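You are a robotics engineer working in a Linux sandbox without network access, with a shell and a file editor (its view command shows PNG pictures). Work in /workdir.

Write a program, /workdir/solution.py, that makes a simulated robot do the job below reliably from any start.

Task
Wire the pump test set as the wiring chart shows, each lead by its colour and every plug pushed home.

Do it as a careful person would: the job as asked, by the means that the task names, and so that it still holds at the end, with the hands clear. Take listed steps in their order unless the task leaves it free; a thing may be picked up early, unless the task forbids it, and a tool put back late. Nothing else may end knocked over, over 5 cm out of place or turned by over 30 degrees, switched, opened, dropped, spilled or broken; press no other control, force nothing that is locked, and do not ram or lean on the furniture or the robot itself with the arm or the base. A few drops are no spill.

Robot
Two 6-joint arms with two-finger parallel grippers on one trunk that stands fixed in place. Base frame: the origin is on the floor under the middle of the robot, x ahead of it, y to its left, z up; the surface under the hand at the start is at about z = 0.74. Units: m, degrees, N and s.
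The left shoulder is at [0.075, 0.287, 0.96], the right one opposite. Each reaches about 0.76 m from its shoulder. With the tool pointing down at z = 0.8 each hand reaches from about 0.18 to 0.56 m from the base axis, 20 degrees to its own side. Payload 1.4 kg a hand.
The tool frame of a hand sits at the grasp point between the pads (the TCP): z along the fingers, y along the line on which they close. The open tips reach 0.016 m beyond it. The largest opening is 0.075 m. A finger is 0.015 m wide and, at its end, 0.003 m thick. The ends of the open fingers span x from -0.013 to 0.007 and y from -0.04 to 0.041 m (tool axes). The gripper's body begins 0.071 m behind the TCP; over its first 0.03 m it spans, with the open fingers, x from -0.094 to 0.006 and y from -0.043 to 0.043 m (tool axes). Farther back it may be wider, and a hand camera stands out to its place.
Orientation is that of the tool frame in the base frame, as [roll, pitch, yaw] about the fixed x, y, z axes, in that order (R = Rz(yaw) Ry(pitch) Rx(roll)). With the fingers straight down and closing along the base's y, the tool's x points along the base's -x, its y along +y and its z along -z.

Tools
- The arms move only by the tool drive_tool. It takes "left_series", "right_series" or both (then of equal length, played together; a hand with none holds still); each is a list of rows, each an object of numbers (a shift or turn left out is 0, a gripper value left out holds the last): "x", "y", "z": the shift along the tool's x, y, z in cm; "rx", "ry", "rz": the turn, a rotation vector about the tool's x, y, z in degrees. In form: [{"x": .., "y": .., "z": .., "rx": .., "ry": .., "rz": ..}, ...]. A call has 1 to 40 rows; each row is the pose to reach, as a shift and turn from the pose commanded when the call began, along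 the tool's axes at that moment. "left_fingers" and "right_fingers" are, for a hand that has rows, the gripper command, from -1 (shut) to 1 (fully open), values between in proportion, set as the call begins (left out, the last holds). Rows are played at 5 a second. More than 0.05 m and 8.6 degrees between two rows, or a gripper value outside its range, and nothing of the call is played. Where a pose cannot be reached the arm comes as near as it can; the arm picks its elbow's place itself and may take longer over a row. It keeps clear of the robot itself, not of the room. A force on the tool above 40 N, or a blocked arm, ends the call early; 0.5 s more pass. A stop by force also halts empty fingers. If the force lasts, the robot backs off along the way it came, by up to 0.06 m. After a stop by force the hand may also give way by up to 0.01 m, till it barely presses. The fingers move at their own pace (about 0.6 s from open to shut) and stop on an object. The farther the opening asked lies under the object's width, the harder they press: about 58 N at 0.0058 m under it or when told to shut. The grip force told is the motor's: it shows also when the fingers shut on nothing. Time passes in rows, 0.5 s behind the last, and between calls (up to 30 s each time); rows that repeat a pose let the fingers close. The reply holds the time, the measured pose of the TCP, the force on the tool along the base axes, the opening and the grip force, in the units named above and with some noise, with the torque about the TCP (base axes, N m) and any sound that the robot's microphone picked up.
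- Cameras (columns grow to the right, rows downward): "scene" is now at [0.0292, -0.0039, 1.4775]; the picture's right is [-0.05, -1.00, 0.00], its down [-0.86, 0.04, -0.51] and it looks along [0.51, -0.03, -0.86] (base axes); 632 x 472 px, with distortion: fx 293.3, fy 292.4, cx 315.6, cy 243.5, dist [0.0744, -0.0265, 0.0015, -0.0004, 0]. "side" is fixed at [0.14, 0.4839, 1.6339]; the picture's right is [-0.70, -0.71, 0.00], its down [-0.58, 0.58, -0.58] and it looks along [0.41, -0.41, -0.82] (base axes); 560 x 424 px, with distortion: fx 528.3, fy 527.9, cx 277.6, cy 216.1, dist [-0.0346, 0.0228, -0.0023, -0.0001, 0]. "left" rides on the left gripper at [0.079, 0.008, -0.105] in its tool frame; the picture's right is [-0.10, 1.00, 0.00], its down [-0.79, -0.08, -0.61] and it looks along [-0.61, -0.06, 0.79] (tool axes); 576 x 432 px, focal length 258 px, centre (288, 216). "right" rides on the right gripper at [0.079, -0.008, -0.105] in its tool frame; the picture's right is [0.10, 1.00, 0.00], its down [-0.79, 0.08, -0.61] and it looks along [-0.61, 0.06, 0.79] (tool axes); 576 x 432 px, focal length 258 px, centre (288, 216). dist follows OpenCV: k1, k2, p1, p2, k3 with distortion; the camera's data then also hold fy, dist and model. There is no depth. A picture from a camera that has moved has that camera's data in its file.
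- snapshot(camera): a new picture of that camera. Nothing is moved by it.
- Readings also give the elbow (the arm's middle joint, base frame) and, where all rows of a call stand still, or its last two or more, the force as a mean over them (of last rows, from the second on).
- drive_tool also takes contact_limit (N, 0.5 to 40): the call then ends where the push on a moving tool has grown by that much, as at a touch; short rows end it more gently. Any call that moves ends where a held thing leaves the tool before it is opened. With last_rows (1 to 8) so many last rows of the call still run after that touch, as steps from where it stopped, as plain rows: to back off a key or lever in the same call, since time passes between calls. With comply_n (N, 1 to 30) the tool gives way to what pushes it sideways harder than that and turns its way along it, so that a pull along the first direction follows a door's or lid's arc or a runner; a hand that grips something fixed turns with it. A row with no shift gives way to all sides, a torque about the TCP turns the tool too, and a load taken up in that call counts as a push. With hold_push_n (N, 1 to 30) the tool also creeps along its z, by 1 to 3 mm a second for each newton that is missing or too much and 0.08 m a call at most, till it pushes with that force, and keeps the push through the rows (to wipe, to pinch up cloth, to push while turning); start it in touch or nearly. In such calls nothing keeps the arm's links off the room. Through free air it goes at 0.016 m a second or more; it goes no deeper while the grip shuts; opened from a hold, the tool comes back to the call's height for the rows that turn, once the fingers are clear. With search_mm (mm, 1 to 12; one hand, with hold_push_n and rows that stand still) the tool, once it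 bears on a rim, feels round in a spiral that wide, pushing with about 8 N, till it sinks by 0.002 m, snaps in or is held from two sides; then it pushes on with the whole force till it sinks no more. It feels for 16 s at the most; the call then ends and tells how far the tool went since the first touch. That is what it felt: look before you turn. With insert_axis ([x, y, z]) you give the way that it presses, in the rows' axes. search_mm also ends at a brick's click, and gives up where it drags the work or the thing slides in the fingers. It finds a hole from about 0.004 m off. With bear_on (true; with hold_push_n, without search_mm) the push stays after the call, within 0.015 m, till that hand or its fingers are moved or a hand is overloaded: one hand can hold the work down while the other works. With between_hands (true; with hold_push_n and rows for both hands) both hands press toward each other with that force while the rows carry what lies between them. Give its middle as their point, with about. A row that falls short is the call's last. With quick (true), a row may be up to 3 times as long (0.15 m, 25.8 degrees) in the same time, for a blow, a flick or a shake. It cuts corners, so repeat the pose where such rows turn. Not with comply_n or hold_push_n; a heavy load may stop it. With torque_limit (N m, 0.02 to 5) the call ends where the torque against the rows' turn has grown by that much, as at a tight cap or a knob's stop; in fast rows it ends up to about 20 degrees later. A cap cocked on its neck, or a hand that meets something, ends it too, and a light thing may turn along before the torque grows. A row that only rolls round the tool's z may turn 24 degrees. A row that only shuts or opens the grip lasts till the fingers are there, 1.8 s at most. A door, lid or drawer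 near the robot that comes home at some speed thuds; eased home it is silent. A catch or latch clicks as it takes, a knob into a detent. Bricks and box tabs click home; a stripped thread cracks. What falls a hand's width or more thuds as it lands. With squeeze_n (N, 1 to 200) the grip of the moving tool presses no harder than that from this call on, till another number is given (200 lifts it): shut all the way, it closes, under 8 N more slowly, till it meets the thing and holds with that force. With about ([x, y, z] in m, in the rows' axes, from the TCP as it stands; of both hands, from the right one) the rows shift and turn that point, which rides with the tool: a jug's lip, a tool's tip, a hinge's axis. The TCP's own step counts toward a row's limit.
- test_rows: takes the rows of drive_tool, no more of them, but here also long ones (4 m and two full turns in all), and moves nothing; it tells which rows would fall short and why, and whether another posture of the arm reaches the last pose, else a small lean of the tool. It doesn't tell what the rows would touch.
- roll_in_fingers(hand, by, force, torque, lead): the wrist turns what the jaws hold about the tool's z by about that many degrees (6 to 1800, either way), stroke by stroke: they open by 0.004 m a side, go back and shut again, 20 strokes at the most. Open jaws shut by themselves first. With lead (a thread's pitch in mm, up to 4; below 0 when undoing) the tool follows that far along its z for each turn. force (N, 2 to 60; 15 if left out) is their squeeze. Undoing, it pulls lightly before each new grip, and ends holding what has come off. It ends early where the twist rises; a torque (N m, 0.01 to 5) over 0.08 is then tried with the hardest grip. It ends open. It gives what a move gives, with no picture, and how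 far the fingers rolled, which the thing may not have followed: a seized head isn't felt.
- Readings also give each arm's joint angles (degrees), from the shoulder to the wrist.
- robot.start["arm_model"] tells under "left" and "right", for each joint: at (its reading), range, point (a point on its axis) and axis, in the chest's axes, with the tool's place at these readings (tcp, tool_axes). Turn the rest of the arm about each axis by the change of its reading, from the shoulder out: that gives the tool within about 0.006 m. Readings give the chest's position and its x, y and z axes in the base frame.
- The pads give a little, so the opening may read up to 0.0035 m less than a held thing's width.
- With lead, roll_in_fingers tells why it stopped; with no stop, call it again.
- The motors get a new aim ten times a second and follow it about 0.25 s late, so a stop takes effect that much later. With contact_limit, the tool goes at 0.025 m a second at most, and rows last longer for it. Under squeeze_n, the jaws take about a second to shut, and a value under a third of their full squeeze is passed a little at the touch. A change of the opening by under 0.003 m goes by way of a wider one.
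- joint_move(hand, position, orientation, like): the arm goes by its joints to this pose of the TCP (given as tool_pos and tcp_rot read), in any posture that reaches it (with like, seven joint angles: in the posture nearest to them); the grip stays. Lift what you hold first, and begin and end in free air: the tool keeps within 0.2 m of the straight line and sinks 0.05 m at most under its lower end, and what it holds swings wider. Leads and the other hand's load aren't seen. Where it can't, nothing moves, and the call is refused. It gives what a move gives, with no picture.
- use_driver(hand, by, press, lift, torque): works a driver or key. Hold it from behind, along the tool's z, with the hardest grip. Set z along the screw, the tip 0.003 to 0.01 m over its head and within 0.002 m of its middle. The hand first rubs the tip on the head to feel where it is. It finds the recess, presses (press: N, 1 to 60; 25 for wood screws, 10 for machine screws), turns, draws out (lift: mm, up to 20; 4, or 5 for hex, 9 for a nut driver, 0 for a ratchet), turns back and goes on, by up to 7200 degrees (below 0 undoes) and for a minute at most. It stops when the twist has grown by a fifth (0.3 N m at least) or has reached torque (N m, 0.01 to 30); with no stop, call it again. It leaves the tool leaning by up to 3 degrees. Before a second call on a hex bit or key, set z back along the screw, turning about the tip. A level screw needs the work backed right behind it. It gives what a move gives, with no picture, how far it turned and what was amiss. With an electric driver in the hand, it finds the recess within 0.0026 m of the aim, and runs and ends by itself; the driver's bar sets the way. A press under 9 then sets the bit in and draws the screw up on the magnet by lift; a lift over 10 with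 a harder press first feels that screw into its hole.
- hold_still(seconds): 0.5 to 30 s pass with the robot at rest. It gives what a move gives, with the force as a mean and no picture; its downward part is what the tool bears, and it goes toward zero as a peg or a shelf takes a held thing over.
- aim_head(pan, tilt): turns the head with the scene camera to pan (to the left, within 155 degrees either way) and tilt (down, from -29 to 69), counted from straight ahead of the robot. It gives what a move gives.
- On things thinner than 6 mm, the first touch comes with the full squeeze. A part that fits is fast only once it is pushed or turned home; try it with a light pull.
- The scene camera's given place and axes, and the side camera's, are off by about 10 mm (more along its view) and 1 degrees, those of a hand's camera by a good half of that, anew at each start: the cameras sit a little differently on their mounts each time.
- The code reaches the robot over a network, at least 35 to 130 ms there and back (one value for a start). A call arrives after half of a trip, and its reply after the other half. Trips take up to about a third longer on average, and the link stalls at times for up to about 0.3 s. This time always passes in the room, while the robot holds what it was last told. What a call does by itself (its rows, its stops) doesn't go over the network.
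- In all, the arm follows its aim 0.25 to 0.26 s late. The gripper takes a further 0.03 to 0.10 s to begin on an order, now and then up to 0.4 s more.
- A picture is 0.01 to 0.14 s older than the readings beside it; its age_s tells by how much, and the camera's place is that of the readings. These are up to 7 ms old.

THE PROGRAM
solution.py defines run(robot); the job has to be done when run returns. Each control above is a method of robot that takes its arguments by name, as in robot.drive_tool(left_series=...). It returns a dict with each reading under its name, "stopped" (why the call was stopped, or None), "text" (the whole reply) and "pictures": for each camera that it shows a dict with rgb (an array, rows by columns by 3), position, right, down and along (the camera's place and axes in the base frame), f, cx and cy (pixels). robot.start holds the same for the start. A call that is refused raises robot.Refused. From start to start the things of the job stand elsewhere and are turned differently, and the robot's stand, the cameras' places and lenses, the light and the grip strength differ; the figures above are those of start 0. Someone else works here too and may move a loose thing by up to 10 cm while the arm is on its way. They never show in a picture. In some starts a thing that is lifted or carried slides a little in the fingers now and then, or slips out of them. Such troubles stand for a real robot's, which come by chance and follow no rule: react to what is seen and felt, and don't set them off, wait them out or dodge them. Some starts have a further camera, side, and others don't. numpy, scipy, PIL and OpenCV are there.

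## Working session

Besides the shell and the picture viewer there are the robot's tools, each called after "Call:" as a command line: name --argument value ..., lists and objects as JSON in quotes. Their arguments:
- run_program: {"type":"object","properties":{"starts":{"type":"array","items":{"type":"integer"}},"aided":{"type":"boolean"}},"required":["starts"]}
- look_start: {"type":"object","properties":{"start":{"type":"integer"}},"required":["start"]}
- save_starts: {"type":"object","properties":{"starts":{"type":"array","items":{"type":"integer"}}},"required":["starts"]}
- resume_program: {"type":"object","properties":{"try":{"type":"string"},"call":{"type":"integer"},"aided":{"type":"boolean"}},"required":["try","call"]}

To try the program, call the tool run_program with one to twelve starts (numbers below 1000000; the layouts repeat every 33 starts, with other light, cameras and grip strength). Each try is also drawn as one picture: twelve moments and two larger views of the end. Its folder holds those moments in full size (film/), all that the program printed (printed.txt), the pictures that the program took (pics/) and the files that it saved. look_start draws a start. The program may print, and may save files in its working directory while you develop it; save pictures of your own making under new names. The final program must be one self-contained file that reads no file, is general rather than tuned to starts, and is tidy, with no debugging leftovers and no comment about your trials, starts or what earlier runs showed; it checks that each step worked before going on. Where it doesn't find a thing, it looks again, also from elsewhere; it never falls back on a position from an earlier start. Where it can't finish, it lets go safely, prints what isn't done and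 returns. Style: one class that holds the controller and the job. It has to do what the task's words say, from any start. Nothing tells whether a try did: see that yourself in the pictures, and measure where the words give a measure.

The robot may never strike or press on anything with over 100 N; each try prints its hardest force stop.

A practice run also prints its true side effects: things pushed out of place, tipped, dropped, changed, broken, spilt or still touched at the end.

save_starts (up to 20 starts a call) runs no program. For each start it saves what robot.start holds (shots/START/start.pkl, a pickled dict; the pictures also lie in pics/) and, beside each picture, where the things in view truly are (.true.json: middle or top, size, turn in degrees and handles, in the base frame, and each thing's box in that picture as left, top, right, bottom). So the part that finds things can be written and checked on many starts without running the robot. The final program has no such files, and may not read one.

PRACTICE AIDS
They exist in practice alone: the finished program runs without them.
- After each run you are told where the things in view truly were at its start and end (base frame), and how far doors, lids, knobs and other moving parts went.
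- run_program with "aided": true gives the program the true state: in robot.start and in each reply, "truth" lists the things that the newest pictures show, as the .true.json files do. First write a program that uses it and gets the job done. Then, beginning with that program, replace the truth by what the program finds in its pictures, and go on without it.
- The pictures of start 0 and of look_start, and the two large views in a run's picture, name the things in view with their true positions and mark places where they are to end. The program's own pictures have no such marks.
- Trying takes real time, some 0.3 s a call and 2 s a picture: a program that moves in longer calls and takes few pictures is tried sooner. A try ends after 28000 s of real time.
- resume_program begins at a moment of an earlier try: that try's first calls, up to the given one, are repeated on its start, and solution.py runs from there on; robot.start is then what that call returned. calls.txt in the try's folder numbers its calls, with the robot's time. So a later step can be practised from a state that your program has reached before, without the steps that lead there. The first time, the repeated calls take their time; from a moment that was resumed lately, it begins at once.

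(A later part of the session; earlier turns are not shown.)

```bash
cd /workdir/runs; grep -E "JOB|>>|!!|laid|survey|done" 022_start0/log.txt | grep -v "snap" | cut -c1-170 | head -150
```

```text
 31 t82 survey 21 yellow[373 167 y90]1.68 yellow[370 -316 y-89]1.60 brown[477 126 y82]1.60 brown[441 -356 y-91]1.47 black[398 -171 y-92]1.67 black[417 310 y88]1.54 red[35
 32 t82 JOB ('black', 'draw') [416.8 309.6 742.4 y87.5 p0.0] left lay turn=0 tilt=37 lean=0 roll=0 cost=0
 49 t107   laid [389.7 523.7 746.3 y90.0 p0.0] wish [397.6 523.7 0.0 y90.0 p0.0]
 50 t108   done 0
 75 t173 survey 25 black[400 29 y-89]1.54 black[396 505 y91]1.54
 76 t173 JOB ('brown', 'draw') [440.9 -356.4 743.5 y-90.8 p-0.0] right lay turn=0 tilt=37 lean=0 roll=0 cost=0
100 t205   laid [439.8 -457.8 746.3 y-90.0 p-0.0] wish [477.2 -457.8 0.0 y-90.0 p-0.0]
101 t206   done 0
106 t216 survey 5 brown[442 -448 y-88]1.62 brown[466 34 y85]1.61
107 t216 JOB ('yellow', 'draw') [370.3 -316.1 745.6 y-89.0 p-0.0] right lay turn=0 tilt=37 lean=0 roll=0 cost=0
127 t243   laid [369.9 -457.4 746.3 y-90.0 p-0.0] wish [373.1 -457.4 0.0 y-90.0 p-0.0]
128 t244   done 0
133 t255 survey 5 yellow[371 -452 y-89]1.66 yellow[370 33 y88]1.60
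134 t255 JOB ('red', 'draw') [353.6 277.4 744.9 y88.4 p0.0] left lay turn=-15 tilt=37 lean=0 roll=0 cost=4
153 t285   laid [349.9 524.7 746.3 y90.0 p0.0] wish [347.1 524.7 0.0 y90.0 p0.0]
154 t286   done 0
159 t297 survey 5 red[359 517 y89]1.62 red[336 35 y-94]1.59
160 t297 JOB ('blue', 'draw') [298.7 -256.1 745.8 y-89.3 p-0.0] right lay turn=0 tilt=10 lean=0 roll=0 cost=4
179 t327   laid [339.6 -456.9 746.3 y-90.0 p-0.0] wish [293.8 -456.9 0.0 y-90.0 p-0.0]
180 t328   done 0
185 t338 survey 5 blue[295 27 y96]1.67 blue[343 -455 y-89]1.65
186 t338 JOB ('brown', 0) [466.0 34.3 745.5 y85.2 p0.0] CONT U right direct turn=0 tilt=37 lean=-8 roll=0 cost=3
229 t394      !! stopped in row 13 (right hand): the arm was blocked; the commanded pos None [-5.5, -4.3, 0.5]
240 t413      !! stopped in row 13 (right hand): the arm was blocked; the commanded pos None [-5.2, -3.3, 0.6]
263 t456      !! stopped in row 13 (right hand): the arm was blocked; the commanded pos None [-6.5, -4.4, 0.4]
275 t476      !! stopped in row 13 (right hand): the arm was blocked; the commanded pos None [-7.2, -4.5, -0.6]
279 t481   >> Setback: the brown plug did not go into its socket.
286 t489   laid [429.6 46.3 746.3 y83.6 p0.0] wish [466.0 46.3 747.5 y83.6 p0.0]
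287 t490   done 0
292 t502 survey 5 brown[434 -372 y-41]1.65 brown[440 41 y64]1.64
293 t502 JOB ('black', 0) [399.5 28.7 742.7 y-88.5 p-0.0] CONT P- left direct turn=0 tilt=37 lean=0 roll=0 cost=0
343 t575      !! stopped in row 13 (left hand): the arm was blocked; the commanded pose None [-5.9, 2.2, 0.1]
352 t592      !! stopped in row 13 (left hand): the force on the tool passed its limit  None [-5.1, 3.1, 1.0]
363 t612      !! stopped in row 12 (left hand): the force on the tool passed its limit  None [-4.3, 2.3, 1.2]
371 t629      !! stopped in row 13 (left hand): the force on the tool passed its limit  None [-4.6, 2.7, 0.2]
375 t634   >> Setback: the black plug did not go into its socket.
384 t645   laid [439.8 19.0 746.3 y-89.5 p-0.0] wish [395.1 19.0 747.1 y-89.5 p-0.0]
385 t646   done 0
390 t659 survey 5 black[388 413 y47]1.53 black[465 15 y-54]1.52
391 t659 JOB ('yellow', 0) [370.1 32.7 746.0 y88.2 p0.0] CONT W right direct turn=0 tilt=37 lean=0 roll=0 cost=0
415 t704      !! stopped in row 12 (right hand): the arm was blocked; the commanded pos None [-6.2, -2.4, -0.1]
425 t722      !! stopped in row 12 (right hand): the force on the tool passed its limit None [-4.1, -2.2, 0.8]
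434 t740      !! stopped in row 12 (right hand): the arm was blocked; the commanded pos None [-7.4, -3.1, 0.3]
445 t759      !! stopped in row 12 (right hand): the arm was blocked; the commanded pos None [-5.4, -2.5, 1.2]
456 t778      !! stopped in row 12 (right hand): the arm was blocked; the commanded pos None [-5.9, -2.6, 1.9]
460 t783   >> Setback: the yellow plug did not go into its socket.
466 t791   laid [330.0 12.9 746.3 y88.1 p0.0] wish [367.2 42.9 747.3 y88.1 p0.0]
467 t792   done 0
472 t805 survey 5 yellow[332 2 y87]1.62 yellow[390 -465 y-62]1.56
473 t805 JOB ('black', 0) [465.0 15.3 744.2 y-54.1 p-0.0] CONT P- left direct turn=0 tilt=37 lean=0 roll=0 cost=0
498 t853   done 1
501 t857 survey 3 black[375 417 y74]1.46
502 t857 JOB ('black', 'last') [375.1 417.4 740.8 y73.8 p0.0] ARRA _ left direct turn=0 tilt=37 lean=0 roll=0 cost=0
514 t877   >> Setback: the black plug sits badly in the fingers.
520 t887   laid [319.9 431.3 746.3 y75.2 p0.0] wish [375.2 431.3 741.8 y75.2 p0.0]
521 t888   done 1
524 t894 survey 3 black[318 416 y86]1.44
525 t894 JOB ('black', 'last') [318.0 416.3 739.2 y85.8 p0.0] ARRA _ left direct turn=0 tilt=37 lean=0 roll=0 cost=0
539 t916   >> Setback: the black plug sits badly in the fingers.
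546 t928   laid [309.9 429.5 746.3 y86.8 p0.0] wish [314.5 429.5 742.8 y86.8 p0.0]
547 t929   done 1
550 t934 survey 3 black[315 417 y86]1.55
551 t934 JOB ('black', 'last') [315.0 417.4 742.8 y86.2 p0.0] ARRA _ left direct turn=0 tilt=37 lean=0 roll=0 cost=0
564 t956   >> Setback: the black plug sits badly in the fingers.
571 t967   laid [309.9 433.6 746.3 y87.5 p0.0] wish [311.9 433.6 741.3 y87.5 p0.0]
572 t968   done 1
575 t973 survey 3 black[316 417 y87]1.49
576 t973 JOB ('black', 'last') [315.7 416.6 741.7 y87.0 p0.0] ARRA _ left direct turn=0 tilt=37 lean=0 roll=0 cost=0
589 t995   >> Setback: the black plug sits badly in the fingers.
595 t1006   laid [309.9 431.5 746.3 y87.7 p0.0] wish [312.1 431.5 742.1 y87.7 p0.0]
596 t1007   done 1
599 t1012 survey 3 black[317 413 y86]1.53
600 t1012 JOB ('red', 0) [335.8 34.9 743.0 y-94.5 p-0.0] CONT P+ left direct turn=0 tilt=37 lean=0 roll=0 cost=0
644 t1083   done 2
647 t1088 survey 3 red[353 453 y73]1.55
648 t1088 JOB ('red', 'last') [352.9 453.0 743.5 y73.5 p0.0] ARRA + left direct turn=0 tilt=37 lean=0 roll=0 cost=0
660 t1109   >> Setback: the red plug sits badly in the fingers.
665 t1118   laid [389.9 460.1 746.3 y73.2 p0.0] wish [352.0 460.1 744.9 y73.2 p0.0]
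666 t1119   done 2
669 t1123 survey 3 red[398 449 y71]1.52
670 t1123 JOB ('red', 'last') [398.0 449.1 741.6 y71.1 p0.0] ARRA + left direct turn=0 tilt=37 lean=0 roll=0 cost=0
691 t1158      !! stopped in row 11 (left hand): the arm was blocked; the commanded pose None [-2.6, -0.8, 1.2]
699 t1171      !! stopped in row 12 (left hand): the arm was blocked; the commanded pose None [-2.5, 0.5, 1.9]
711 t1191   done 3
712 t1191 JOB ('black', 'last') [317.3 413.1 740.7 y86.3 p0.0] ARRA _ left direct turn=0 tilt=37 lean=0 roll=0 cost=0
714 t1194   done 3
715 t1194 JOB ('brown', 0) [439.7 40.6 745.2 y64.4 p0.0] CONT U right direct turn=0 tilt=37 lean=0 roll=0 cost=0
729 t1221   >> Setback: the brown plug sits badly in the fingers.
736 t1232   laid [390.0 63.0 746.3 y69.6 p0.0] wish [423.6 63.0 744.7 y69.6 p0.0]
737 t1233   done 3
742 t1242 survey 5 brown[415 -347 y-37]1.64 brown[385 46 y66]1.55
743 t1242 JOB ('blue', 0) [294.7 27.3 745.1 y96.0 p0.0] CONT V right direct turn=0 tilt=37 lean=0 roll=0 cost=0
774 t1291      !! stopped in row 12 (right hand): the arm was blocked; the commanded pos None [-7.4, -4.7, 0.4]
787 t1312      !! stopped in row 12 (right hand): the arm was blocked; the commanded pos None [-6.2, -3.8, 1.6]
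799 t1330   done 4
802 t1335 survey 3 blue[321 -385 y-79]1.65
803 t1335 JOB ('blue', 'last') [321.3 -384.9 743.0 y-79.3 p-0.0] MOTO V right direct turn=0 tilt=37 lean=0 roll=0 cost=0
825 t1371   done 5
826 t1371 JOB ('yellow', 0) [331.6 1.7 745.0 y86.8 p0.0] CONT W right direct turn=0 tilt=37 lean=0 roll=0 cost=0
849 t1410      !! stopped in row 12 (right hand): the force on the tool passed its limit None [-4.9, -2.2, 2.2]
859 t1428      !! stopped in row 12 (right hand): the arm was blocked; the commanded pos None [-8.3, -2.9, 1.0]
868 t1446      !! stopped in row 12 (right hand): the arm was blocked; the commanded pos None [-7.6, -3.3, 0.5]
876 t1463      !! stopped in row 12 (right hand): the arm was blocked; the commanded pos None [-6.6, -3.4, -0.1]
885 t1482      !! stopped in row 13 (right hand): the arm was blocked (hand on something None [-5.4, -2.6, -1.9]
888 t1487   >> Setback: the yellow plug did not go into its socket.
895 t1497   laid [410.0 15.4 746.3 y87.4 p0.0] wish [328.3 15.4 745.5 y87.4 p0.0]
896 t1498   done 5
901 t1508 survey 5 yellow[420 12 y64]1.64 yellow[375 -436 y-62]1.63
902 t1508 JOB ('black', 'last') [289.3 410.0 736.9 y94.8 p0.0] ARRA _ left direct turn=0 tilt=37 lean=0 roll=0 cost=0
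920 t1537   >> Setback: the black plug sits badly in the fingers.
927 t1548   laid [300.0 417.9 746.3 y95.7 p0.0] wish [285.8 417.9 739.7 y95.7 p0.0]
928 t1550   done 5
931 t1555 survey 3 black[308 395 y94]1.47
932 t1555 JOB ('yellow', 0) [419.9 12.0 744.2 y64.4 p0.0] CONT W right direct turn=0 tilt=37 lean=0 roll=0 cost=0
968 t1621      !! stopped in row 12 (right hand): the force on the tool passed its limit None [-4.6, -1.8, 0.9]
992 t1664      !! stopped in row 12 (right hand): the force on the tool passed its limit None [-4.6, -2.4, 2.5]
1001 t1683      !! stopped in row 12 (right hand): the force on the tool passed its limit None [-4.5, -1.6, 0.6]
1005 t1688   >> Setback: the yellow plug did not go into its socket.
1011 t1696   laid [390.0 26.2 746.3 y62.9 p0.0] wish [421.7 26.2 746.8 y62.9 p0.0]
1012 t1697   done 5
1017 t1708 survey 5 yellow[386 10 y58]1.65 yellow[366 -430 y-61]1.63
1018 t1708 JOB ('brown', 0) [385.2 45.9 746.4 y66.3 p0.0] CONT U right direct turn=0 tilt=37 lean=0 roll=0 cost=0
1031 t1728   >> Setback: the brown plug sits badly in the fingers.
1039 t1739   laid [360.1 74.9 746.3 y63.9 p0.0] wish [391.2 74.9 746.6 y63.9 p0.0]
1040 t1740   done 5
1045 t1750 survey 5 brown[417 -365 y-51]1.52 brown[357 63 y64]1.51
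1046 t1750 JOB ('brown', 'draw') [416.8 -364.8 744.6 y-50.8 p-0.0] right lay turn=0 tilt=37 lean=0 roll=0 cost=0
1064 t1773   laid [400.1 -457.1 746.3 y-90.0 p-0.0] wish [357.1 -457.1 0.0 y-90.0 p-0.0]
1065 t1774   done 5
1070 t1785 survey 5 brown[408 -445 y-77]1.66 brown[332 29 y84]1.57
1071 t1785 JOB ('yellow', 1) [365.7 -430.3 746.9 y-61.0 p-0.0] MOTO W right direct turn=0 tilt=37 lean=0 roll=0 cost=0
1098 t1824      !! stopped in row 11 (right hand): the arm was blocked; the commanded pos None [-2.9, -1.1, 1.5]
1105 t1836      !! stopped in row 11 (right hand): the arm was blocked; the commanded pos None [-1.9, 0.0, 0.1]
1115 t1852   done 6
1118 t1856 survey 3 yellow[385 22 y56]1.53
1119 t1856 JOB ('yellow', 'last') [384.8 22.4 745.6 y56.0 p0.0] CONT W right direct turn=0 tilt=37 lean=0 roll=0 cost=0
1142 t1893      !! stopped in row 12 (right hand): the arm was blocked; the commanded pos None [-7.1, -3.8, 0.3]
1150 t1910      !! stopped in row 11 (right hand): the force on the tool passed its limit None [-4.4, -0.4, 1.3]
1159 t1927      !! stopped in row 12 (right hand): the arm was blocked; the commanded pos None [-6.5, -3.6, 0.6]
1172 t1947      !! stopped in row 12 (right hand): the arm was blocked; the commanded pos None [-8.6, -4.0, -0.8]
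1184 t1967      !! stopped in row 12 (right hand): the arm was blocked; the commanded pos None [-6.0, -3.3, 1.3]
1188 t1972   >> Setback: the yellow plug did not go into its socket.
1196 t1982   laid [430.1 31.9 746.3 y56.1 p0.0] wish [388.9 31.9 746.3 y56.1 p0.0]
1197 t1983   done 6
1200 t1986 survey 3 yellow[426 23 y50]1.64
1201 t1986 JOB ('yellow', 'last') [425.8 22.6 746.3 y49.9 p0.0] CONT W left direct turn=0 tilt=37 lean=0 roll=0 cost=0
1228 t2016   >> Setback: the bench was not felt.
1228 t2016   done 6
1229 t2016 JOB ('yellow', 'last') [423.1 20.4 746.9 y50.8 p0.0] CONT W left direct turn=0 tilt=37 lean=0 roll=0 cost=0
1255 t2040   >> Setback: the bench was not felt.
```

```bash
cd /workdir/runs; awk '$1>=186 && $1<=375' 022_start0/log.txt | cut -c1-200
```

```text
186 t338 JOB ('brown', 0) [466.0 34.3 745.5 y85.2 p0.0] CONT U right direct turn=0 tilt=37 lean=-8 roll=0 cost=3
189 t346      see 189 [466.4 51.0 740.7 y84.3 p1.5] in tool [ 0.3 12.3 98.5] 0.65 0.87
191 t350      see 191 [464.0 54.3 745.0 y84.6 p4.1] in tool [-10.8   5.2  42. ] 0.66 0.30
196 t354      see 196 [464.1 50.9 747.2 y83.5 p3.7] in tool [-10.2   1.3  25. ] 0.62 0.11
196 t354      landed [4.8 -0.3 5.2 y0.8 p0.3] tips 0.7442 [-2.0, -4.1, 7.7]
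205 t361      see 205 [466.2 46.7 747.2 y83.6 p0.3] in tool [-9.2  0.3 24.1] 0.61 0.26
205 t361      landed [6.2 1.4 3.9 y-0.1 p0.2] tips 0.7439 [-4.7, -3.7, 5.4]
215 t369      see 215 [466.0 46.2 747.7 y83.6 p0.4] in tool [-13.7   2.5  26.6] 0.63 0.29
215 t369      landed [1.0 -1.0 3.4 y0.0 p0.4] tips 0.7437 [-3.6, -1.7, 5.2]
216 t371      gap 0.0119 58.1
219 t375      see 219 [460.0 0.3 869.8 y2.1 p0.6] in tool [-14.8   0.4  27.4] 0.60 0.49
219 t375      pan 219 [510.4 16.8 788.6 y0.7 p-0.0] in tool [ -7.2  16.4 122.8] 0.97
219 t375      depth grip -0.6 [-4.8] [0.1, 0.1, -1.2] [(0.437, -0.006, 0.87)]
223 t379      see 223 [486.0 7.3 786.4 y0.3 p-0.9] in tool [-14.2   0.5  27.7] 0.58 0.42
223 t379      pan 223 [511.3 14.9 788.5 y0.4 p0.4] in tool [-35.8   8.4  41.1] 0.96
226 t382      depth before -6.3 [-0.1  1. ] [3.7, 2.9, -1.2] [(0.467, -0.001, 0.788)]
227 t386      depth felt 7.1 [4.8 7. ] [-5.1, -2.5, 1.5] [(0.48, 0.004, 0.795)]
228 t391      depth 25 7.5 [4.7 6.4] [1.6, 2.5, 0.4] [(0.48, 0.004, 0.794)]
229 t394      !! stopped in row 13 (right hand): the arm was blocked; the commanded pos None [-5.5, -4.3, 0.5]
229 t394      depth 32 -0.1 [-3.1  3. ] [-5.5, -4.3, 0.5] [(0.472, -0.004, 0.793)]
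233 t397      see 233 [484.7 3.5 787.4 y-0.3 p0.4] in tool [-13.9   0.3  27.9] 0.60 0.48
233 t397      pan 233 [509.9 16.9 788.7 y0.8 p0.6] in tool [-34.5  13.9  42.4] 0.95
237 t401      depth before -6.1 [-0.3  4.4] [0.4, -0.2, 0.5] [(0.466, 0.0, 0.793)]
238 t406      depth felt 4.6 [0.4 1.9] [-4.1, -2.4, 1.4] [(0.476, 0.001, 0.791)]
239 t410      depth 25 9.5 [1.6 4.3] [4.4, 4.6, -0.9] [(0.481, 0.002, 0.792)]
240 t413      !! stopped in row 13 (right hand): the arm was blocked; the commanded pos None [-5.2, -3.3, 0.6]
240 t413      depth 32 3.8 [-4.5  2.1] [-5.2, -3.3, 0.6] [(0.475, -0.004, 0.792)]
244 t417      see 244 [483.2 5.4 785.9 y1.1 p-2.1] in tool [-13.    0.7  29.2] 0.55 0.48
244 t417      pan 244 [510.3 16.7 788.7 y0.7 p0.6] in tool [-36.4  11.5  43.7] 0.96
250 t423      settle 6 1.4 [-0.1  0.1  0.2]
250 t423      depth before -5.9 [-0.8 -4.1] [3.9, 4.1, -0.8] [(0.466, -0.001, 0.784)]
251 t427      depth felt 4.9 [ 0.7 -3.9] [-1.1, 0.6, 0.7] [(0.477, 0.001, 0.784)]
252 t431      depth 25 8.1 [-0.1 -5.9] [-4.2, -3.2, -0.5] [(0.48, 0.001, 0.783)]
253 t436      depth 32 19.5 [ 0.8 -4.1] [5.7, 6.2, -2.3] [(0.493, 0.0, 0.783)]
256 t441      see 256 [483.8 6.7 789.7 y0.6 p3.3] in tool [-13.9   0.5  28. ] 0.59 0.49
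256 t441      pan 256 [511.5 14.6 789.2 y0.3 p0.7] in tool [-34.8   8.1  46.4] 0.95
260 t445      depth before -7.0 [ 3.3 -1. ] [-1.0, -1.1, -0.3] [(0.467, 0.001, 0.788)]
261 t449      depth felt 7.9 [4.4 1.9] [3.8, 5.8, -1.9] [(0.481, 0.004, 0.79)]
262 t453      depth 25 8.1 [ 3.1 -1.5] [-5.2, -2.6, 1.8] [(0.481, 0.002, 0.789)]
263 t456      !! stopped in row 13 (right hand): the arm was blocked; the commanded pos None [-6.5, -4.4, 0.4]
263 t456      depth 32 -0.9 [-4.5 -3.4] [-6.5, -4.4, 0.4] [(0.472, -0.005, 0.788)]
267 t460      see 267 [486.7 4.8 790.3 y0.1 p2.1] in tool [-15.1   0.1  27.4] 0.59 0.44
267 t460      pan 267 [509.3 18.0 788.9 y0.9 p0.7] in tool [-31.9  13.1  42.6] 0.96
272 t464      depth before -7.3 [-3.6 -1. ] [1.2, 1.8, 0.5] [(0.464, -0.002, 0.786)]
273 t469      depth felt 7.5 [-1.3  2.9] [1.6, 2.0, 0.2] [(0.478, 0.001, 0.79)]
274 t473      depth 25 7.6 [-2.7 -0.8] [-6.0, -4.0, 1.9] [(0.478, -0.001, 0.788)]
275 t476      !! stopped in row 13 (right hand): the arm was blocked; the commanded pos None [-7.2, -4.5, -0.6]
275 t476      depth 32 -2.4 [-12.   -3.2] [-7.2, -4.5, -0.6] [(0.467, -0.01, 0.787)]
279 t481   >> Setback: the brown plug did not go into its socket.
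286 t489   laid [429.6 46.3 746.3 y83.6 p0.0] wish [466.0 46.3 747.5 y83.6 p0.0]
287 t490   done 0
292 t502 survey 5 brown[434 -372 y-41]1.65 brown[440 41 y64]1.64
293 t502 JOB ('black', 0) [399.5 28.7 742.7 y-88.5 p-0.0] CONT P- left direct turn=0 tilt=37 lean=0 roll=0 cost=0
297 t511      see 297 [394.5 6.9 738.9 y-89.3 p1.8] in tool [ -9.6 -16.3 108.4] 0.59 0.87
299 t515      see 299 [395.4 2.4 740.1 y-86.6 p2.1] in tool [-8.5  0.3 44. ] 0.60 0.79
303 t519      see 303 [395.2 8.6 743.7 y-89.3 p0.2] in tool [-9.7  0.1 24.6] 0.57 0.80
303 t519      landed [6.0 -2.7 5.5 y2.8 p0.1] tips 0.7427 [-1.3, 2.9, 6.9]
309 t524      see 309 [395.6 17.1 746.7 y-89.8 p-0.2] in tool [-7.7 -3.4 20.2] 0.64 0.74
309 t524      landed [10.4 1.3 3.0 y0.8 p0.0] tips 0.7432 [-1.4, 1.4, 4.6]
317 t531      see 317 [395.1 19.0 747.0 y-89.5 p-0.5] in tool [-14.5  -1.3  23.8] 0.63 0.77
317 t531      landed [2.5 -0.4 1.8 y-0.3 p0.3] tips 0.7425 [-3.0, 2.0, 6.6]
318 t532      gap 0.0119 57.9
321 t536      see 321 [461.7 65.7 873.3 y0.9 p5.5] in tool [-18.9   0.1  23.2] 0.28 0.46
321 t536      pan 321 [510.2 13.1 787.1 y1.1 p0.1] in tool [ -4.4 -53.5 120.5] 0.97
321 t536      depth grip -2.5 [-1.8] [2.8, -0.6, -0.3] [(0.444, 0.063, 0.87)]
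324 t541      see 324 [483.6 61.8 785.3 y1.4 p-1.4] in tool [-14.6  -0.3  24.9] 0.48 -0.03
324 t541      pan 324 [510.3 14.8 786.3 y1.0 p0.0] in tool [-34.8 -48.   40.6] 0.98
329 t546      depth before -6.8 [0.6 0.6] [-0.2, -0.4, -4.2] [(0.472, 0.061, 0.785)]
330 t550      depth felt 3.0 [-0.5  4.2] [1.7, -0.5, -0.8] [(0.481, 0.059, 0.789)]
331 t555      depth 25 4.1 [1.4 0.4] [-4.8, 0.9, -1.4] [(0.482, 0.061, 0.786)]
334 t558      see 334 [486.9 64.1 785.2 y0.8 p0.4] in tool [-15.7  -0.4  26.3] 0.45 0.04
334 t558      pan 334 [509.2 13.2 788.1 y0.8 p0.1] in tool [-33.6 -51.7  38.5] 0.97
340 t563      settle 6 1.7 [-0.1  0.4  0.2]
340 t563      depth before -6.3 [-0.9  5.2] [0.4, 0.2, 0.6] [(0.47, 0.059, 0.792)]
341 t567      depth felt 4.4 [-2.   4.2] [-1.3, -0.3, 1.9] [(0.48, 0.056, 0.792)]
342 t572      depth 25 5.6 [-2.6  4.3] [-0.3, -2.6, 0.3] [(0.481, 0.056, 0.791)]
343 t575      !! stopped in row 13 (left hand): the arm was blocked; the commanded pose None [-5.9, 2.2, 0.1]
343 t575      depth 32 -7.4 [ 7.2 -3.6] [-5.9, 2.2, 0.1] [(0.468, 0.066, 0.786)]
346 t578      see 346 [486.9 65.4 785.6 y1.2 p0.0] in tool [-17.3  -0.3  28.7] 0.45 0.08
346 t578      pan 346 [507.4 13.5 786.7 y0.8 p-0.2] in tool [-32.4 -52.5  41.1] 0.98
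349 t581      depth before -7.2 [ 0.6 -3.6] [-0.2, -0.3, 1.2] [(0.464, 0.06, 0.784)]
350 t585      depth felt 5.3 [-2.2 -1.8] [0.8, -0.6, 1.3] [(0.477, 0.057, 0.785)]
351 t589      depth 25 7.7 [-3.  -1.8] [-1.0, 0.5, -0.3] [(0.479, 0.056, 0.785)]
352 t592      !! stopped in row 13 (left hand): the force on the tool passed its limit  None [-5.1, 3.1, 1.0]
352 t592      depth 32 -3.3 [  9.3 -10.8] [-5.1, 3.1, 1.0] [(0.467, 0.067, 0.778)]
356 t596      see 356 [483.6 62.5 786.8 y0.4 p-0.2] in tool [-19.8  -0.8  31.7] 0.31 0.35
356 t596      pan 356 [508.9 13.1 787.6 y0.8 p-0.0] in tool [-38.5 -50.4  48. ] 0.98
360 t600      depth before -7.1 [ 3.  -0.4] [-0.2, -1.1, 0.0] [(0.463, 0.063, 0.788)]
361 t605      depth felt 7.8 [2.6 2.4] [0.0, -1.4, 0.3] [(0.477, 0.062, 0.79)]
362 t609      depth 25 6.2 [ 3.8 -0.6] [3.5, -2.6, -1.8] [(0.476, 0.064, 0.787)]
363 t612      !! stopped in row 12 (left hand): the force on the tool passed its limit  None [-4.3, 2.3, 1.2]
363 t612      depth 32 -0.6 [15.8 -7.7] [-4.3, 2.3, 1.2] [(0.468, 0.073, 0.782)]
366 t615      see 366 [486.6 65.0 788.5 y1.8 p3.5] in tool [-22.3  -0.5  32.7] 0.37 0.39
366 t615      pan 366 [508.9 13.1 788.2 y0.8 p0.1] in tool [-38.  -52.9  46.9] 0.98
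368 t617      depth before -6.8 [-3.   0.6] [2.7, -2.2, -0.1] [(0.46, 0.057, 0.79)]
369 t622      depth felt 5.8 [-6.  -1.1] [-5.3, 4.4, -0.1] [(0.473, 0.054, 0.789)]
370 t626      depth 25 9.8 [-7.2  1.1] [3.9, -2.3, -1.6] [(0.476, 0.052, 0.79)]
371 t629      !! stopped in row 13 (left hand): the force on the tool passed its limit  None [-4.6, 2.7, 0.2]
371 t629      depth 32 3.2 [ 4.5 -4.6] [-4.6, 2.7, 0.2] [(0.469, 0.062, 0.787)]
375 t634   >> Setback: the black plug did not go into its socket.
```

```bash
cd /workdir; cat src/p3_see.py
```

```text
    # ------------------------------------------------------------------ seeing

    def look(self, hand):
        """A picture of a hand's camera with the tool's pose and a mask of the usable pixels."""
        picture = self.robot.snapshot(camera=hand)["pictures"][hand]
        return self.make_view(hand, picture, self.gap(hand))

    @staticmethod
    def camera_pose(picture):
        pose = frame(picture["position"])
        axes = np.array([picture["right"], picture["down"], picture["along"]]).T
        pose[:3, :3] = Rotation.from_matrix(axes).as_matrix()
        return pose

    def make_view(self, hand, picture, gap):
        rgb = picture["rgb"].astype(np.float32)
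        tones = np.log(np.maximum(cv2.GaussianBlur(rgb, (0, 0), 0.7) - VEIL, 6))
        view = Record(hand=hand, read=self.camera_pose(picture) @ inv(self.arms[hand].told_mount),
                      angles=self.angles(hand), focal=picture["f"], rgb=rgb,
                      centre=np.array([picture["cx"], picture["cy"]]), wood=None, grain=None,
                      dark=-np.log(rgb.mean(axis=2) + 5), chroma=-np.diff(tones, axis=2),
                      free=np.ones(rgb.shape[:2], np.float32))
        tool = self.place(view)
        view.free[:2] = view.free[-2:] = view.free[:, :2] = view.free[:, -2:] = 0
        for side in (1, -1):
            back, front = (self.finger(part, side, gap) for part in (FINGER_BACK, FINGER_FRONT))
            self.blank(view, carry(tool, np.r_[back[:3], front[:4]]))
            self.blank(view, carry(tool, np.r_[back[2:], front[3:]]))
        body = np.array(list(product((0.008, -0.09), (-0.046, 0.046), (-0.058, -0.11))))
        self.blank(view, carry(tool, body))
        return view

    def place(self, view):
        """Set a view's tool and camera poses by the present calibration."""
        view.tool = self.correction(view.hand, view.angles, self.state) @ view.read
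        view.eye = view.tool @ self.arms[view.hand].mount
        return view.tool

    @staticmethod
    def finger(points, side, gap):
        return (points + [0, gap / 2, 0]) * [1, side, 1]

    @staticmethod
    def blank(view, corners):
        """Mark the pixels behind a convex thing as unusable."""
        hull = cv2.convexHull(np.clip(project(view, corners), -9e3, 9e3).round().astype(np.int32))
        cv2.fillConvexPoly(view.free, hull, 0)
        cv2.polylines(view.free, [hull], True, 0, 4)

    @staticmethod
    def edge_pixels(view, pose, edges):
        """The middles and outward normals, in the picture, of a model's edge pieces."""
        start, end = (project(view, carry(pose, points)) for points in edges)
        along = (end - start) / np.maximum(norm(end - start, axis=1, keepdims=True), 1e-6)
        return (start + end) / 2, along[:, ::-1] * [1, -1]

    def fit(self, view, image, outline, pose, cov, reaches, contrast, masked=True, guess=None,
            swell=0.4):
        """Refine a pose so that the model's outline lies on falling edges of the image.

        pose and cov are what is known beforehand. Returns the new pose, its covariance,
        and the share of the visible outline that has found its edge.
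        """
        known, pose = pose, pose if guess is None else guess
        weight = np.zeros((7, 7))
        weight[:6, :6], weight[6, 6] = inv(cov), 1 / swell ** 2
        for reach in reaches:
            edges = outline(pose)
            pixels, normals = self.edge_pixels(view, pose, edges)
            steps = np.arange(-reach - 1, reach + 1.01, 0.25)
            lines = pixels[:, None] + steps[:, None] * normals[:, None]
            profile = sample(image, lines)
            fall, steps = profile[:, :-8] - profile[:, 8:], steps[4:-4]
            best = np.argmax(fall * (1 - 0.4 * (steps / reach) ** 2), axis=1)
            peak = fall[np.arange(len(best)), best]
            near = np.abs(steps - steps[best, None]) <= 1.25
            crest = np.maximum(fall - 0.6 * peak[:, None], 0) * near + 1e-9
            offset = crest @ steps / crest.sum(axis=1)
            visible = np.ones(len(best), bool)
            if masked:
                visible = sample(view.free, pixels[:, None])[:, 0] > 0.9
            found = visible & (peak > contrast) & (best > 0) & (best < len(steps) - 1)
            middles = (edges[0] + edges[1]) / 2
            moved = [project(view, carry(pose @ twist(step), middles)) for step in np.eye(6) * 1e-5]
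            rest = project(view, carry(pose, middles))
            slopes = np.c_[np.sum((moved - rest) * normals, axis=2).T / 1e-5, np.ones(len(best))]
            pull, step = weight @ np.r_[untwist(inv(pose) @ known), 0], np.zeros(7)
            for _ in range(4):
                trust = found / (1 + ((offset - slopes @ step) / (0.4 * reach)) ** 2) ** 2
                information = slopes.T @ (trust[:, None] * slopes) + weight
                step = np.linalg.solve(information, slopes.T @ (trust * offset) + pull)
            pose = pose @ twist(step)
        self.debug = pixels, normals, offset - slopes @ step, found, visible, step[6]
        matched = found & (np.abs(offset - slopes @ step) < 0.9)
        return pose, inv(information)[:6, :6], matched.sum() / max(visible.sum(), 12)

    def slide(self, view, image, edges, pose, across, along, contrast):
        """Shift a model across and along the line of sight to its strongest edges."""
        sight = pose[:3, 3] - view.eye[:3, 3]
        scale = sight @ view.eye[:3, 2] / view.focal
        span = np.arange(-(across / scale // 1.5), across / scale // 1.5 + 1) * 1.5
        shifts, found = np.array(list(product(span, span))), []
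        for depth in np.linspace(-along, along, 2 * round(along / 0.006) + 1):
            placed = frame(sight / norm(sight) * depth) @ pose
            pixels, normals = self.edge_pixels(view, placed, edges)
            inside, outside = (sample(image, shifts[:, None] + pixels + normals * step)
                               for step in (-2, 2))
            scores = np.clip((inside - outside) / contrast, -1, 1).mean(axis=1)
            shift = shifts[np.argmax(scores)] * scale * (1 + depth / norm(sight))
            found.append((scores.max(), frame(view.eye[:3, :2] @ shift) @ placed))
        return max(found, key=lambda item: item[0])

    def calibrate(self, view):
        """Find how the camera sits on the hand from the outline of the open fingers."""
        line, gap = np.r_[FINGER_BACK[3::-1], FINGER_FRONT[:4]], self.gap(view.hand)
        pieces = [segments(self.finger(line, side, gap)[::-side], 0.002) for side in (1, -1)]
        edges = [np.vstack(part) for part in zip(*pieces)]
        _, guess = self.slide(view, view.dark, edges, view.tool, 0.02, 0.024, 0.3)
        tool, _, share = self.fit(view, view.dark, lambda pose: edges, view.tool, doubt(6, 0.4),
                                  (6, 4, 3, 2, 2), 0.1, masked=False, guess=guess)
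        if share > 0.6:
            self.arms[view.hand].mount = inv(tool) @ view.eye
        return share > 0.6

    # ------------------------------------------------------------------ panels

    @staticmethod
    def draw_panel(name, labels):
        """The ink on a panel, from its top down to just below the sockets."""
        width, places, _ = PANELS[name]
        ink = np.zeros((round((PANEL_TOP + 0.012) / INK_PIXEL), round(width / INK_PIXEL)), np.uint8)

        def pixels(points):
            spots = (np.array(points) * [1, -1] + [width / 2, PANEL_TOP]) / INK_PIXEL - 0.5
            return np.round(spots * 16).astype(np.int32)

        words = [(name, 0, TITLE_LINE)] + [(w, -y, LABEL_LINE) for w, y in zip(labels, places)]
        for word, middle, line in words:
            layer = np.zeros_like(ink)
            left = middle - LETTER_UNIT * sum(GLYPHS[letter][0] for letter in word) / 2
            for advance, strokes in map(GLYPHS.get, word):
                lines = [pixels(np.array(stroke) * LETTER_UNIT + [left, line]) for stroke in strokes]
                cv2.polylines(layer, lines, False, 255, 9, cv2.LINE_AA, 4)
                left += advance * LETTER_UNIT
            top, bottom = pixels([(0, line + 14.2 * LETTER_UNIT), (0, line)])[:, 1] // 16 + 1
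            ink[top:bottom] |= layer[top:bottom]
        for y in places:
            cv2.circle(ink, pixels((-y, 0)), int(SOCKET_RADIUS / INK_PIXEL * 16), 255, -1,
                       cv2.LINE_AA, 4)
        return ink.astype(np.float32) / 255

    def panel_model(self, name, labels=()):
        """A panel's ink as a template of 1 mm pixels and as edge pieces in its own frame."""
        ink = self.draw_panel(name, labels)
        fine = cv2.resize(cv2.GaussianBlur(ink, (0, 0), 1.2), None, fx=2, fy=2) > 0.5
        starts, ends = [], []
        for contour in cv2.findContours(fine.astype(np.uint8), cv2.RETR_LIST,
                                        cv2.CHAIN_APPROX_NONE)[0]:
            spots = (contour[::-12, 0] + 0.5) * INK_PIXEL / 2
            line = np.c_[np.zeros(len(spots)), [PANELS[name][0] / 2, PANEL_TOP] - spots]
            starts.append(line)
            ends.append(np.roll(line, -1, axis=0))
        template = cv2.resize(ink, None, fx=0.25, fy=0.25, interpolation=cv2.INTER_AREA)
        return Record(name=name, labels=labels, edges=(np.vstack(starts), np.vstack(ends)),
                      slot=12 + 3 * list(PANELS).index(name) + np.arange(3),
                      template=cv2.GaussianBlur(template, (0, 0), 0.9))

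    @staticmethod
    def rectify(view, pose, size, margin):
        """The ink that the picture shows on a panel's plane, in pixels of 1 mm."""
        (rows, columns), (wider, taller) = size, margin
        y, z = np.meshgrid(columns / 2 - 0.5 - np.arange(-wider, columns + wider),
                           PANEL_TOP * 1000 - 0.5 - np.arange(-taller, rows + taller))
        pixels = project(view, carry(pose, np.stack([0 * y, y, z], axis=2) / 1000))
        ink = cv2.morphologyEx(sample(view.dark, pixels), cv2.MORPH_TOPHAT, np.ones((21, 21)))
        return np.minimum(ink, 0.35) * sample(view.free, pixels)

    def match_panel(self, view, model, poses, margin):
        """Search the planes of these poses for a panel: (likeness, its pose)."""
        found = []
        for pose in poses:
            ink = self.rectify(view, pose, model.template.shape, margin)
            scores = cv2.matchTemplate(ink + 1e-3 * (np.indices(ink.shape)[1] % 2 > 0).astype(
                np.float32), model.template, cv2.TM_CCOEFF_NORMED)
            _, score, _, spot = cv2.minMaxLoc(scores)
            found.append((score, pose @ frame(np.r_[0, np.subtract(margin, spot) / 1000])))
        return max(found, key=lambda item: item[0])

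    def fit_panel(self, view, model, pose, cov, guess=None, reaches=(4, 3, 2.5, 2, 1.5, 1.5)):
        return self.fit(view, view.dark, lambda _: model.edges, pose, cov, reaches, 0.05,
                        guess=guess)

    def find_panel(self, view, name):
        """Look for a box anywhere ahead of the camera, read its labels, and note it."""
        model, (x, y, _) = self.panel_model(name), view.eye[:3, 3]
        planes = [frame((x + ahead, y, TABLE + SOCKET_HEIGHT), yaw, roll)
                  for ahead in np.arange(0.14, 0.40, 0.02) for yaw in (-18, -6, 6, 18)
                  for roll in (-3, 3)]
        score, pose = self.match_panel(view, model, planes, (200, 36))
        planes = [pose @ frame((ahead, 0, 0), yaw, roll) for ahead in np.linspace(-0.012, 0.012, 5)
                  for yaw in (-6, 0, 6) for roll in (-3, 0, 3)]
        score, pose = self.match_panel(view, model, planes, (12, 12))
        if score < 0.5:
            return
        pose, _, share = self.fit_panel(view, model, pose, doubt(15, (3, 3, 8)))
        labels, lead = self.read_labels(view, name, pose)
        self.debug2 = score, share, lead, labels, pose
        if share > 0.6 and lead > 0.1:
            box = self.boxes[name] = self.panel_model(name, labels)
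            self.state[box.slot] = pose[0, 3], pose[1, 3], np.radians(heading(pose))

    def box_pose(self, box, state=None):
        x, y, yaw = (self.state if state is None else state)[box.slot]
        return frame((x, y, TABLE + SOCKET_HEIGHT), np.degrees(yaw))

    def spot_panel(self, view, box, margin=30):
        """A known panel's pose and covariance as this view shows it, or None."""
        pose, steps = self.box_pose(box), np.linspace(-1, 1, 5) * margin / 30
        middles = project(view, carry(pose, box.edges[0]))
        if np.mean(sample(view.free, middles[None])) < 0.3:
            return None
        planes = [pose @ frame((0.02 * ahead, 0, 0), 4 * yaw, 4 * roll)
                  for ahead in steps for yaw in steps[::2] for roll in steps]
        score, guess = self.match_panel(view, box, planes, (margin, margin))
        pose, cov, share = self.fit_panel(view, box, pose, doubt(20, 6), guess)
        self.debug2 = score, share
        return (pose, cov) if score > 0.4 and share > 0.6 else None

    def learn_panel(self, view, box, margin=30):
        """Improve the calibration and a box's place by this view; gives the panel as seen."""
        found = self.spot_panel(view, box, margin)
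        if found is None:
            return None
        seen = inv(view.tool) @ found[0]
        self.learn(view.hand, found[1] + doubt(1.5, 0.7), lambda state: untwist(
            inv(self.correction(view.hand, view.angles, state) @ view.read @ seen)
            @ self.box_pose(box, state)))
        return self.place(view) @ seen

    def read_labels(self, view, name, pose):
        """The labels from left to right, and how far that reading leads any swap of two."""
        width, places, words = PANELS[name]
        scores = np.zeros((len(places), len(words)))
        for column, word in enumerate(words):
            template = self.panel_model(name, [word] * len(places)).template
            ink = self.rectify(view, pose, template.shape, (0, 0))
            for row, y in enumerate(places):
                middle = round((width / 2 - y) * 1000)
                scores[row, column] = cv2.matchTemplate(
                    ink[21:44, middle - 16:middle + 16], template[23:42, middle - 14:middle + 14],
                    cv2.TM_CCOEFF_NORMED).max()
        order = linear_sum_assignment(-scores)[1]
        scores = scores[:, order]
        swaps = np.diag(scores)[:, None] + np.diag(scores) - scores - scores.T
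        lead = np.min(swaps + 9 * np.eye(len(order))) * (np.diag(scores).min() > 0.6)
        return [words[index] for index in order], lead
```

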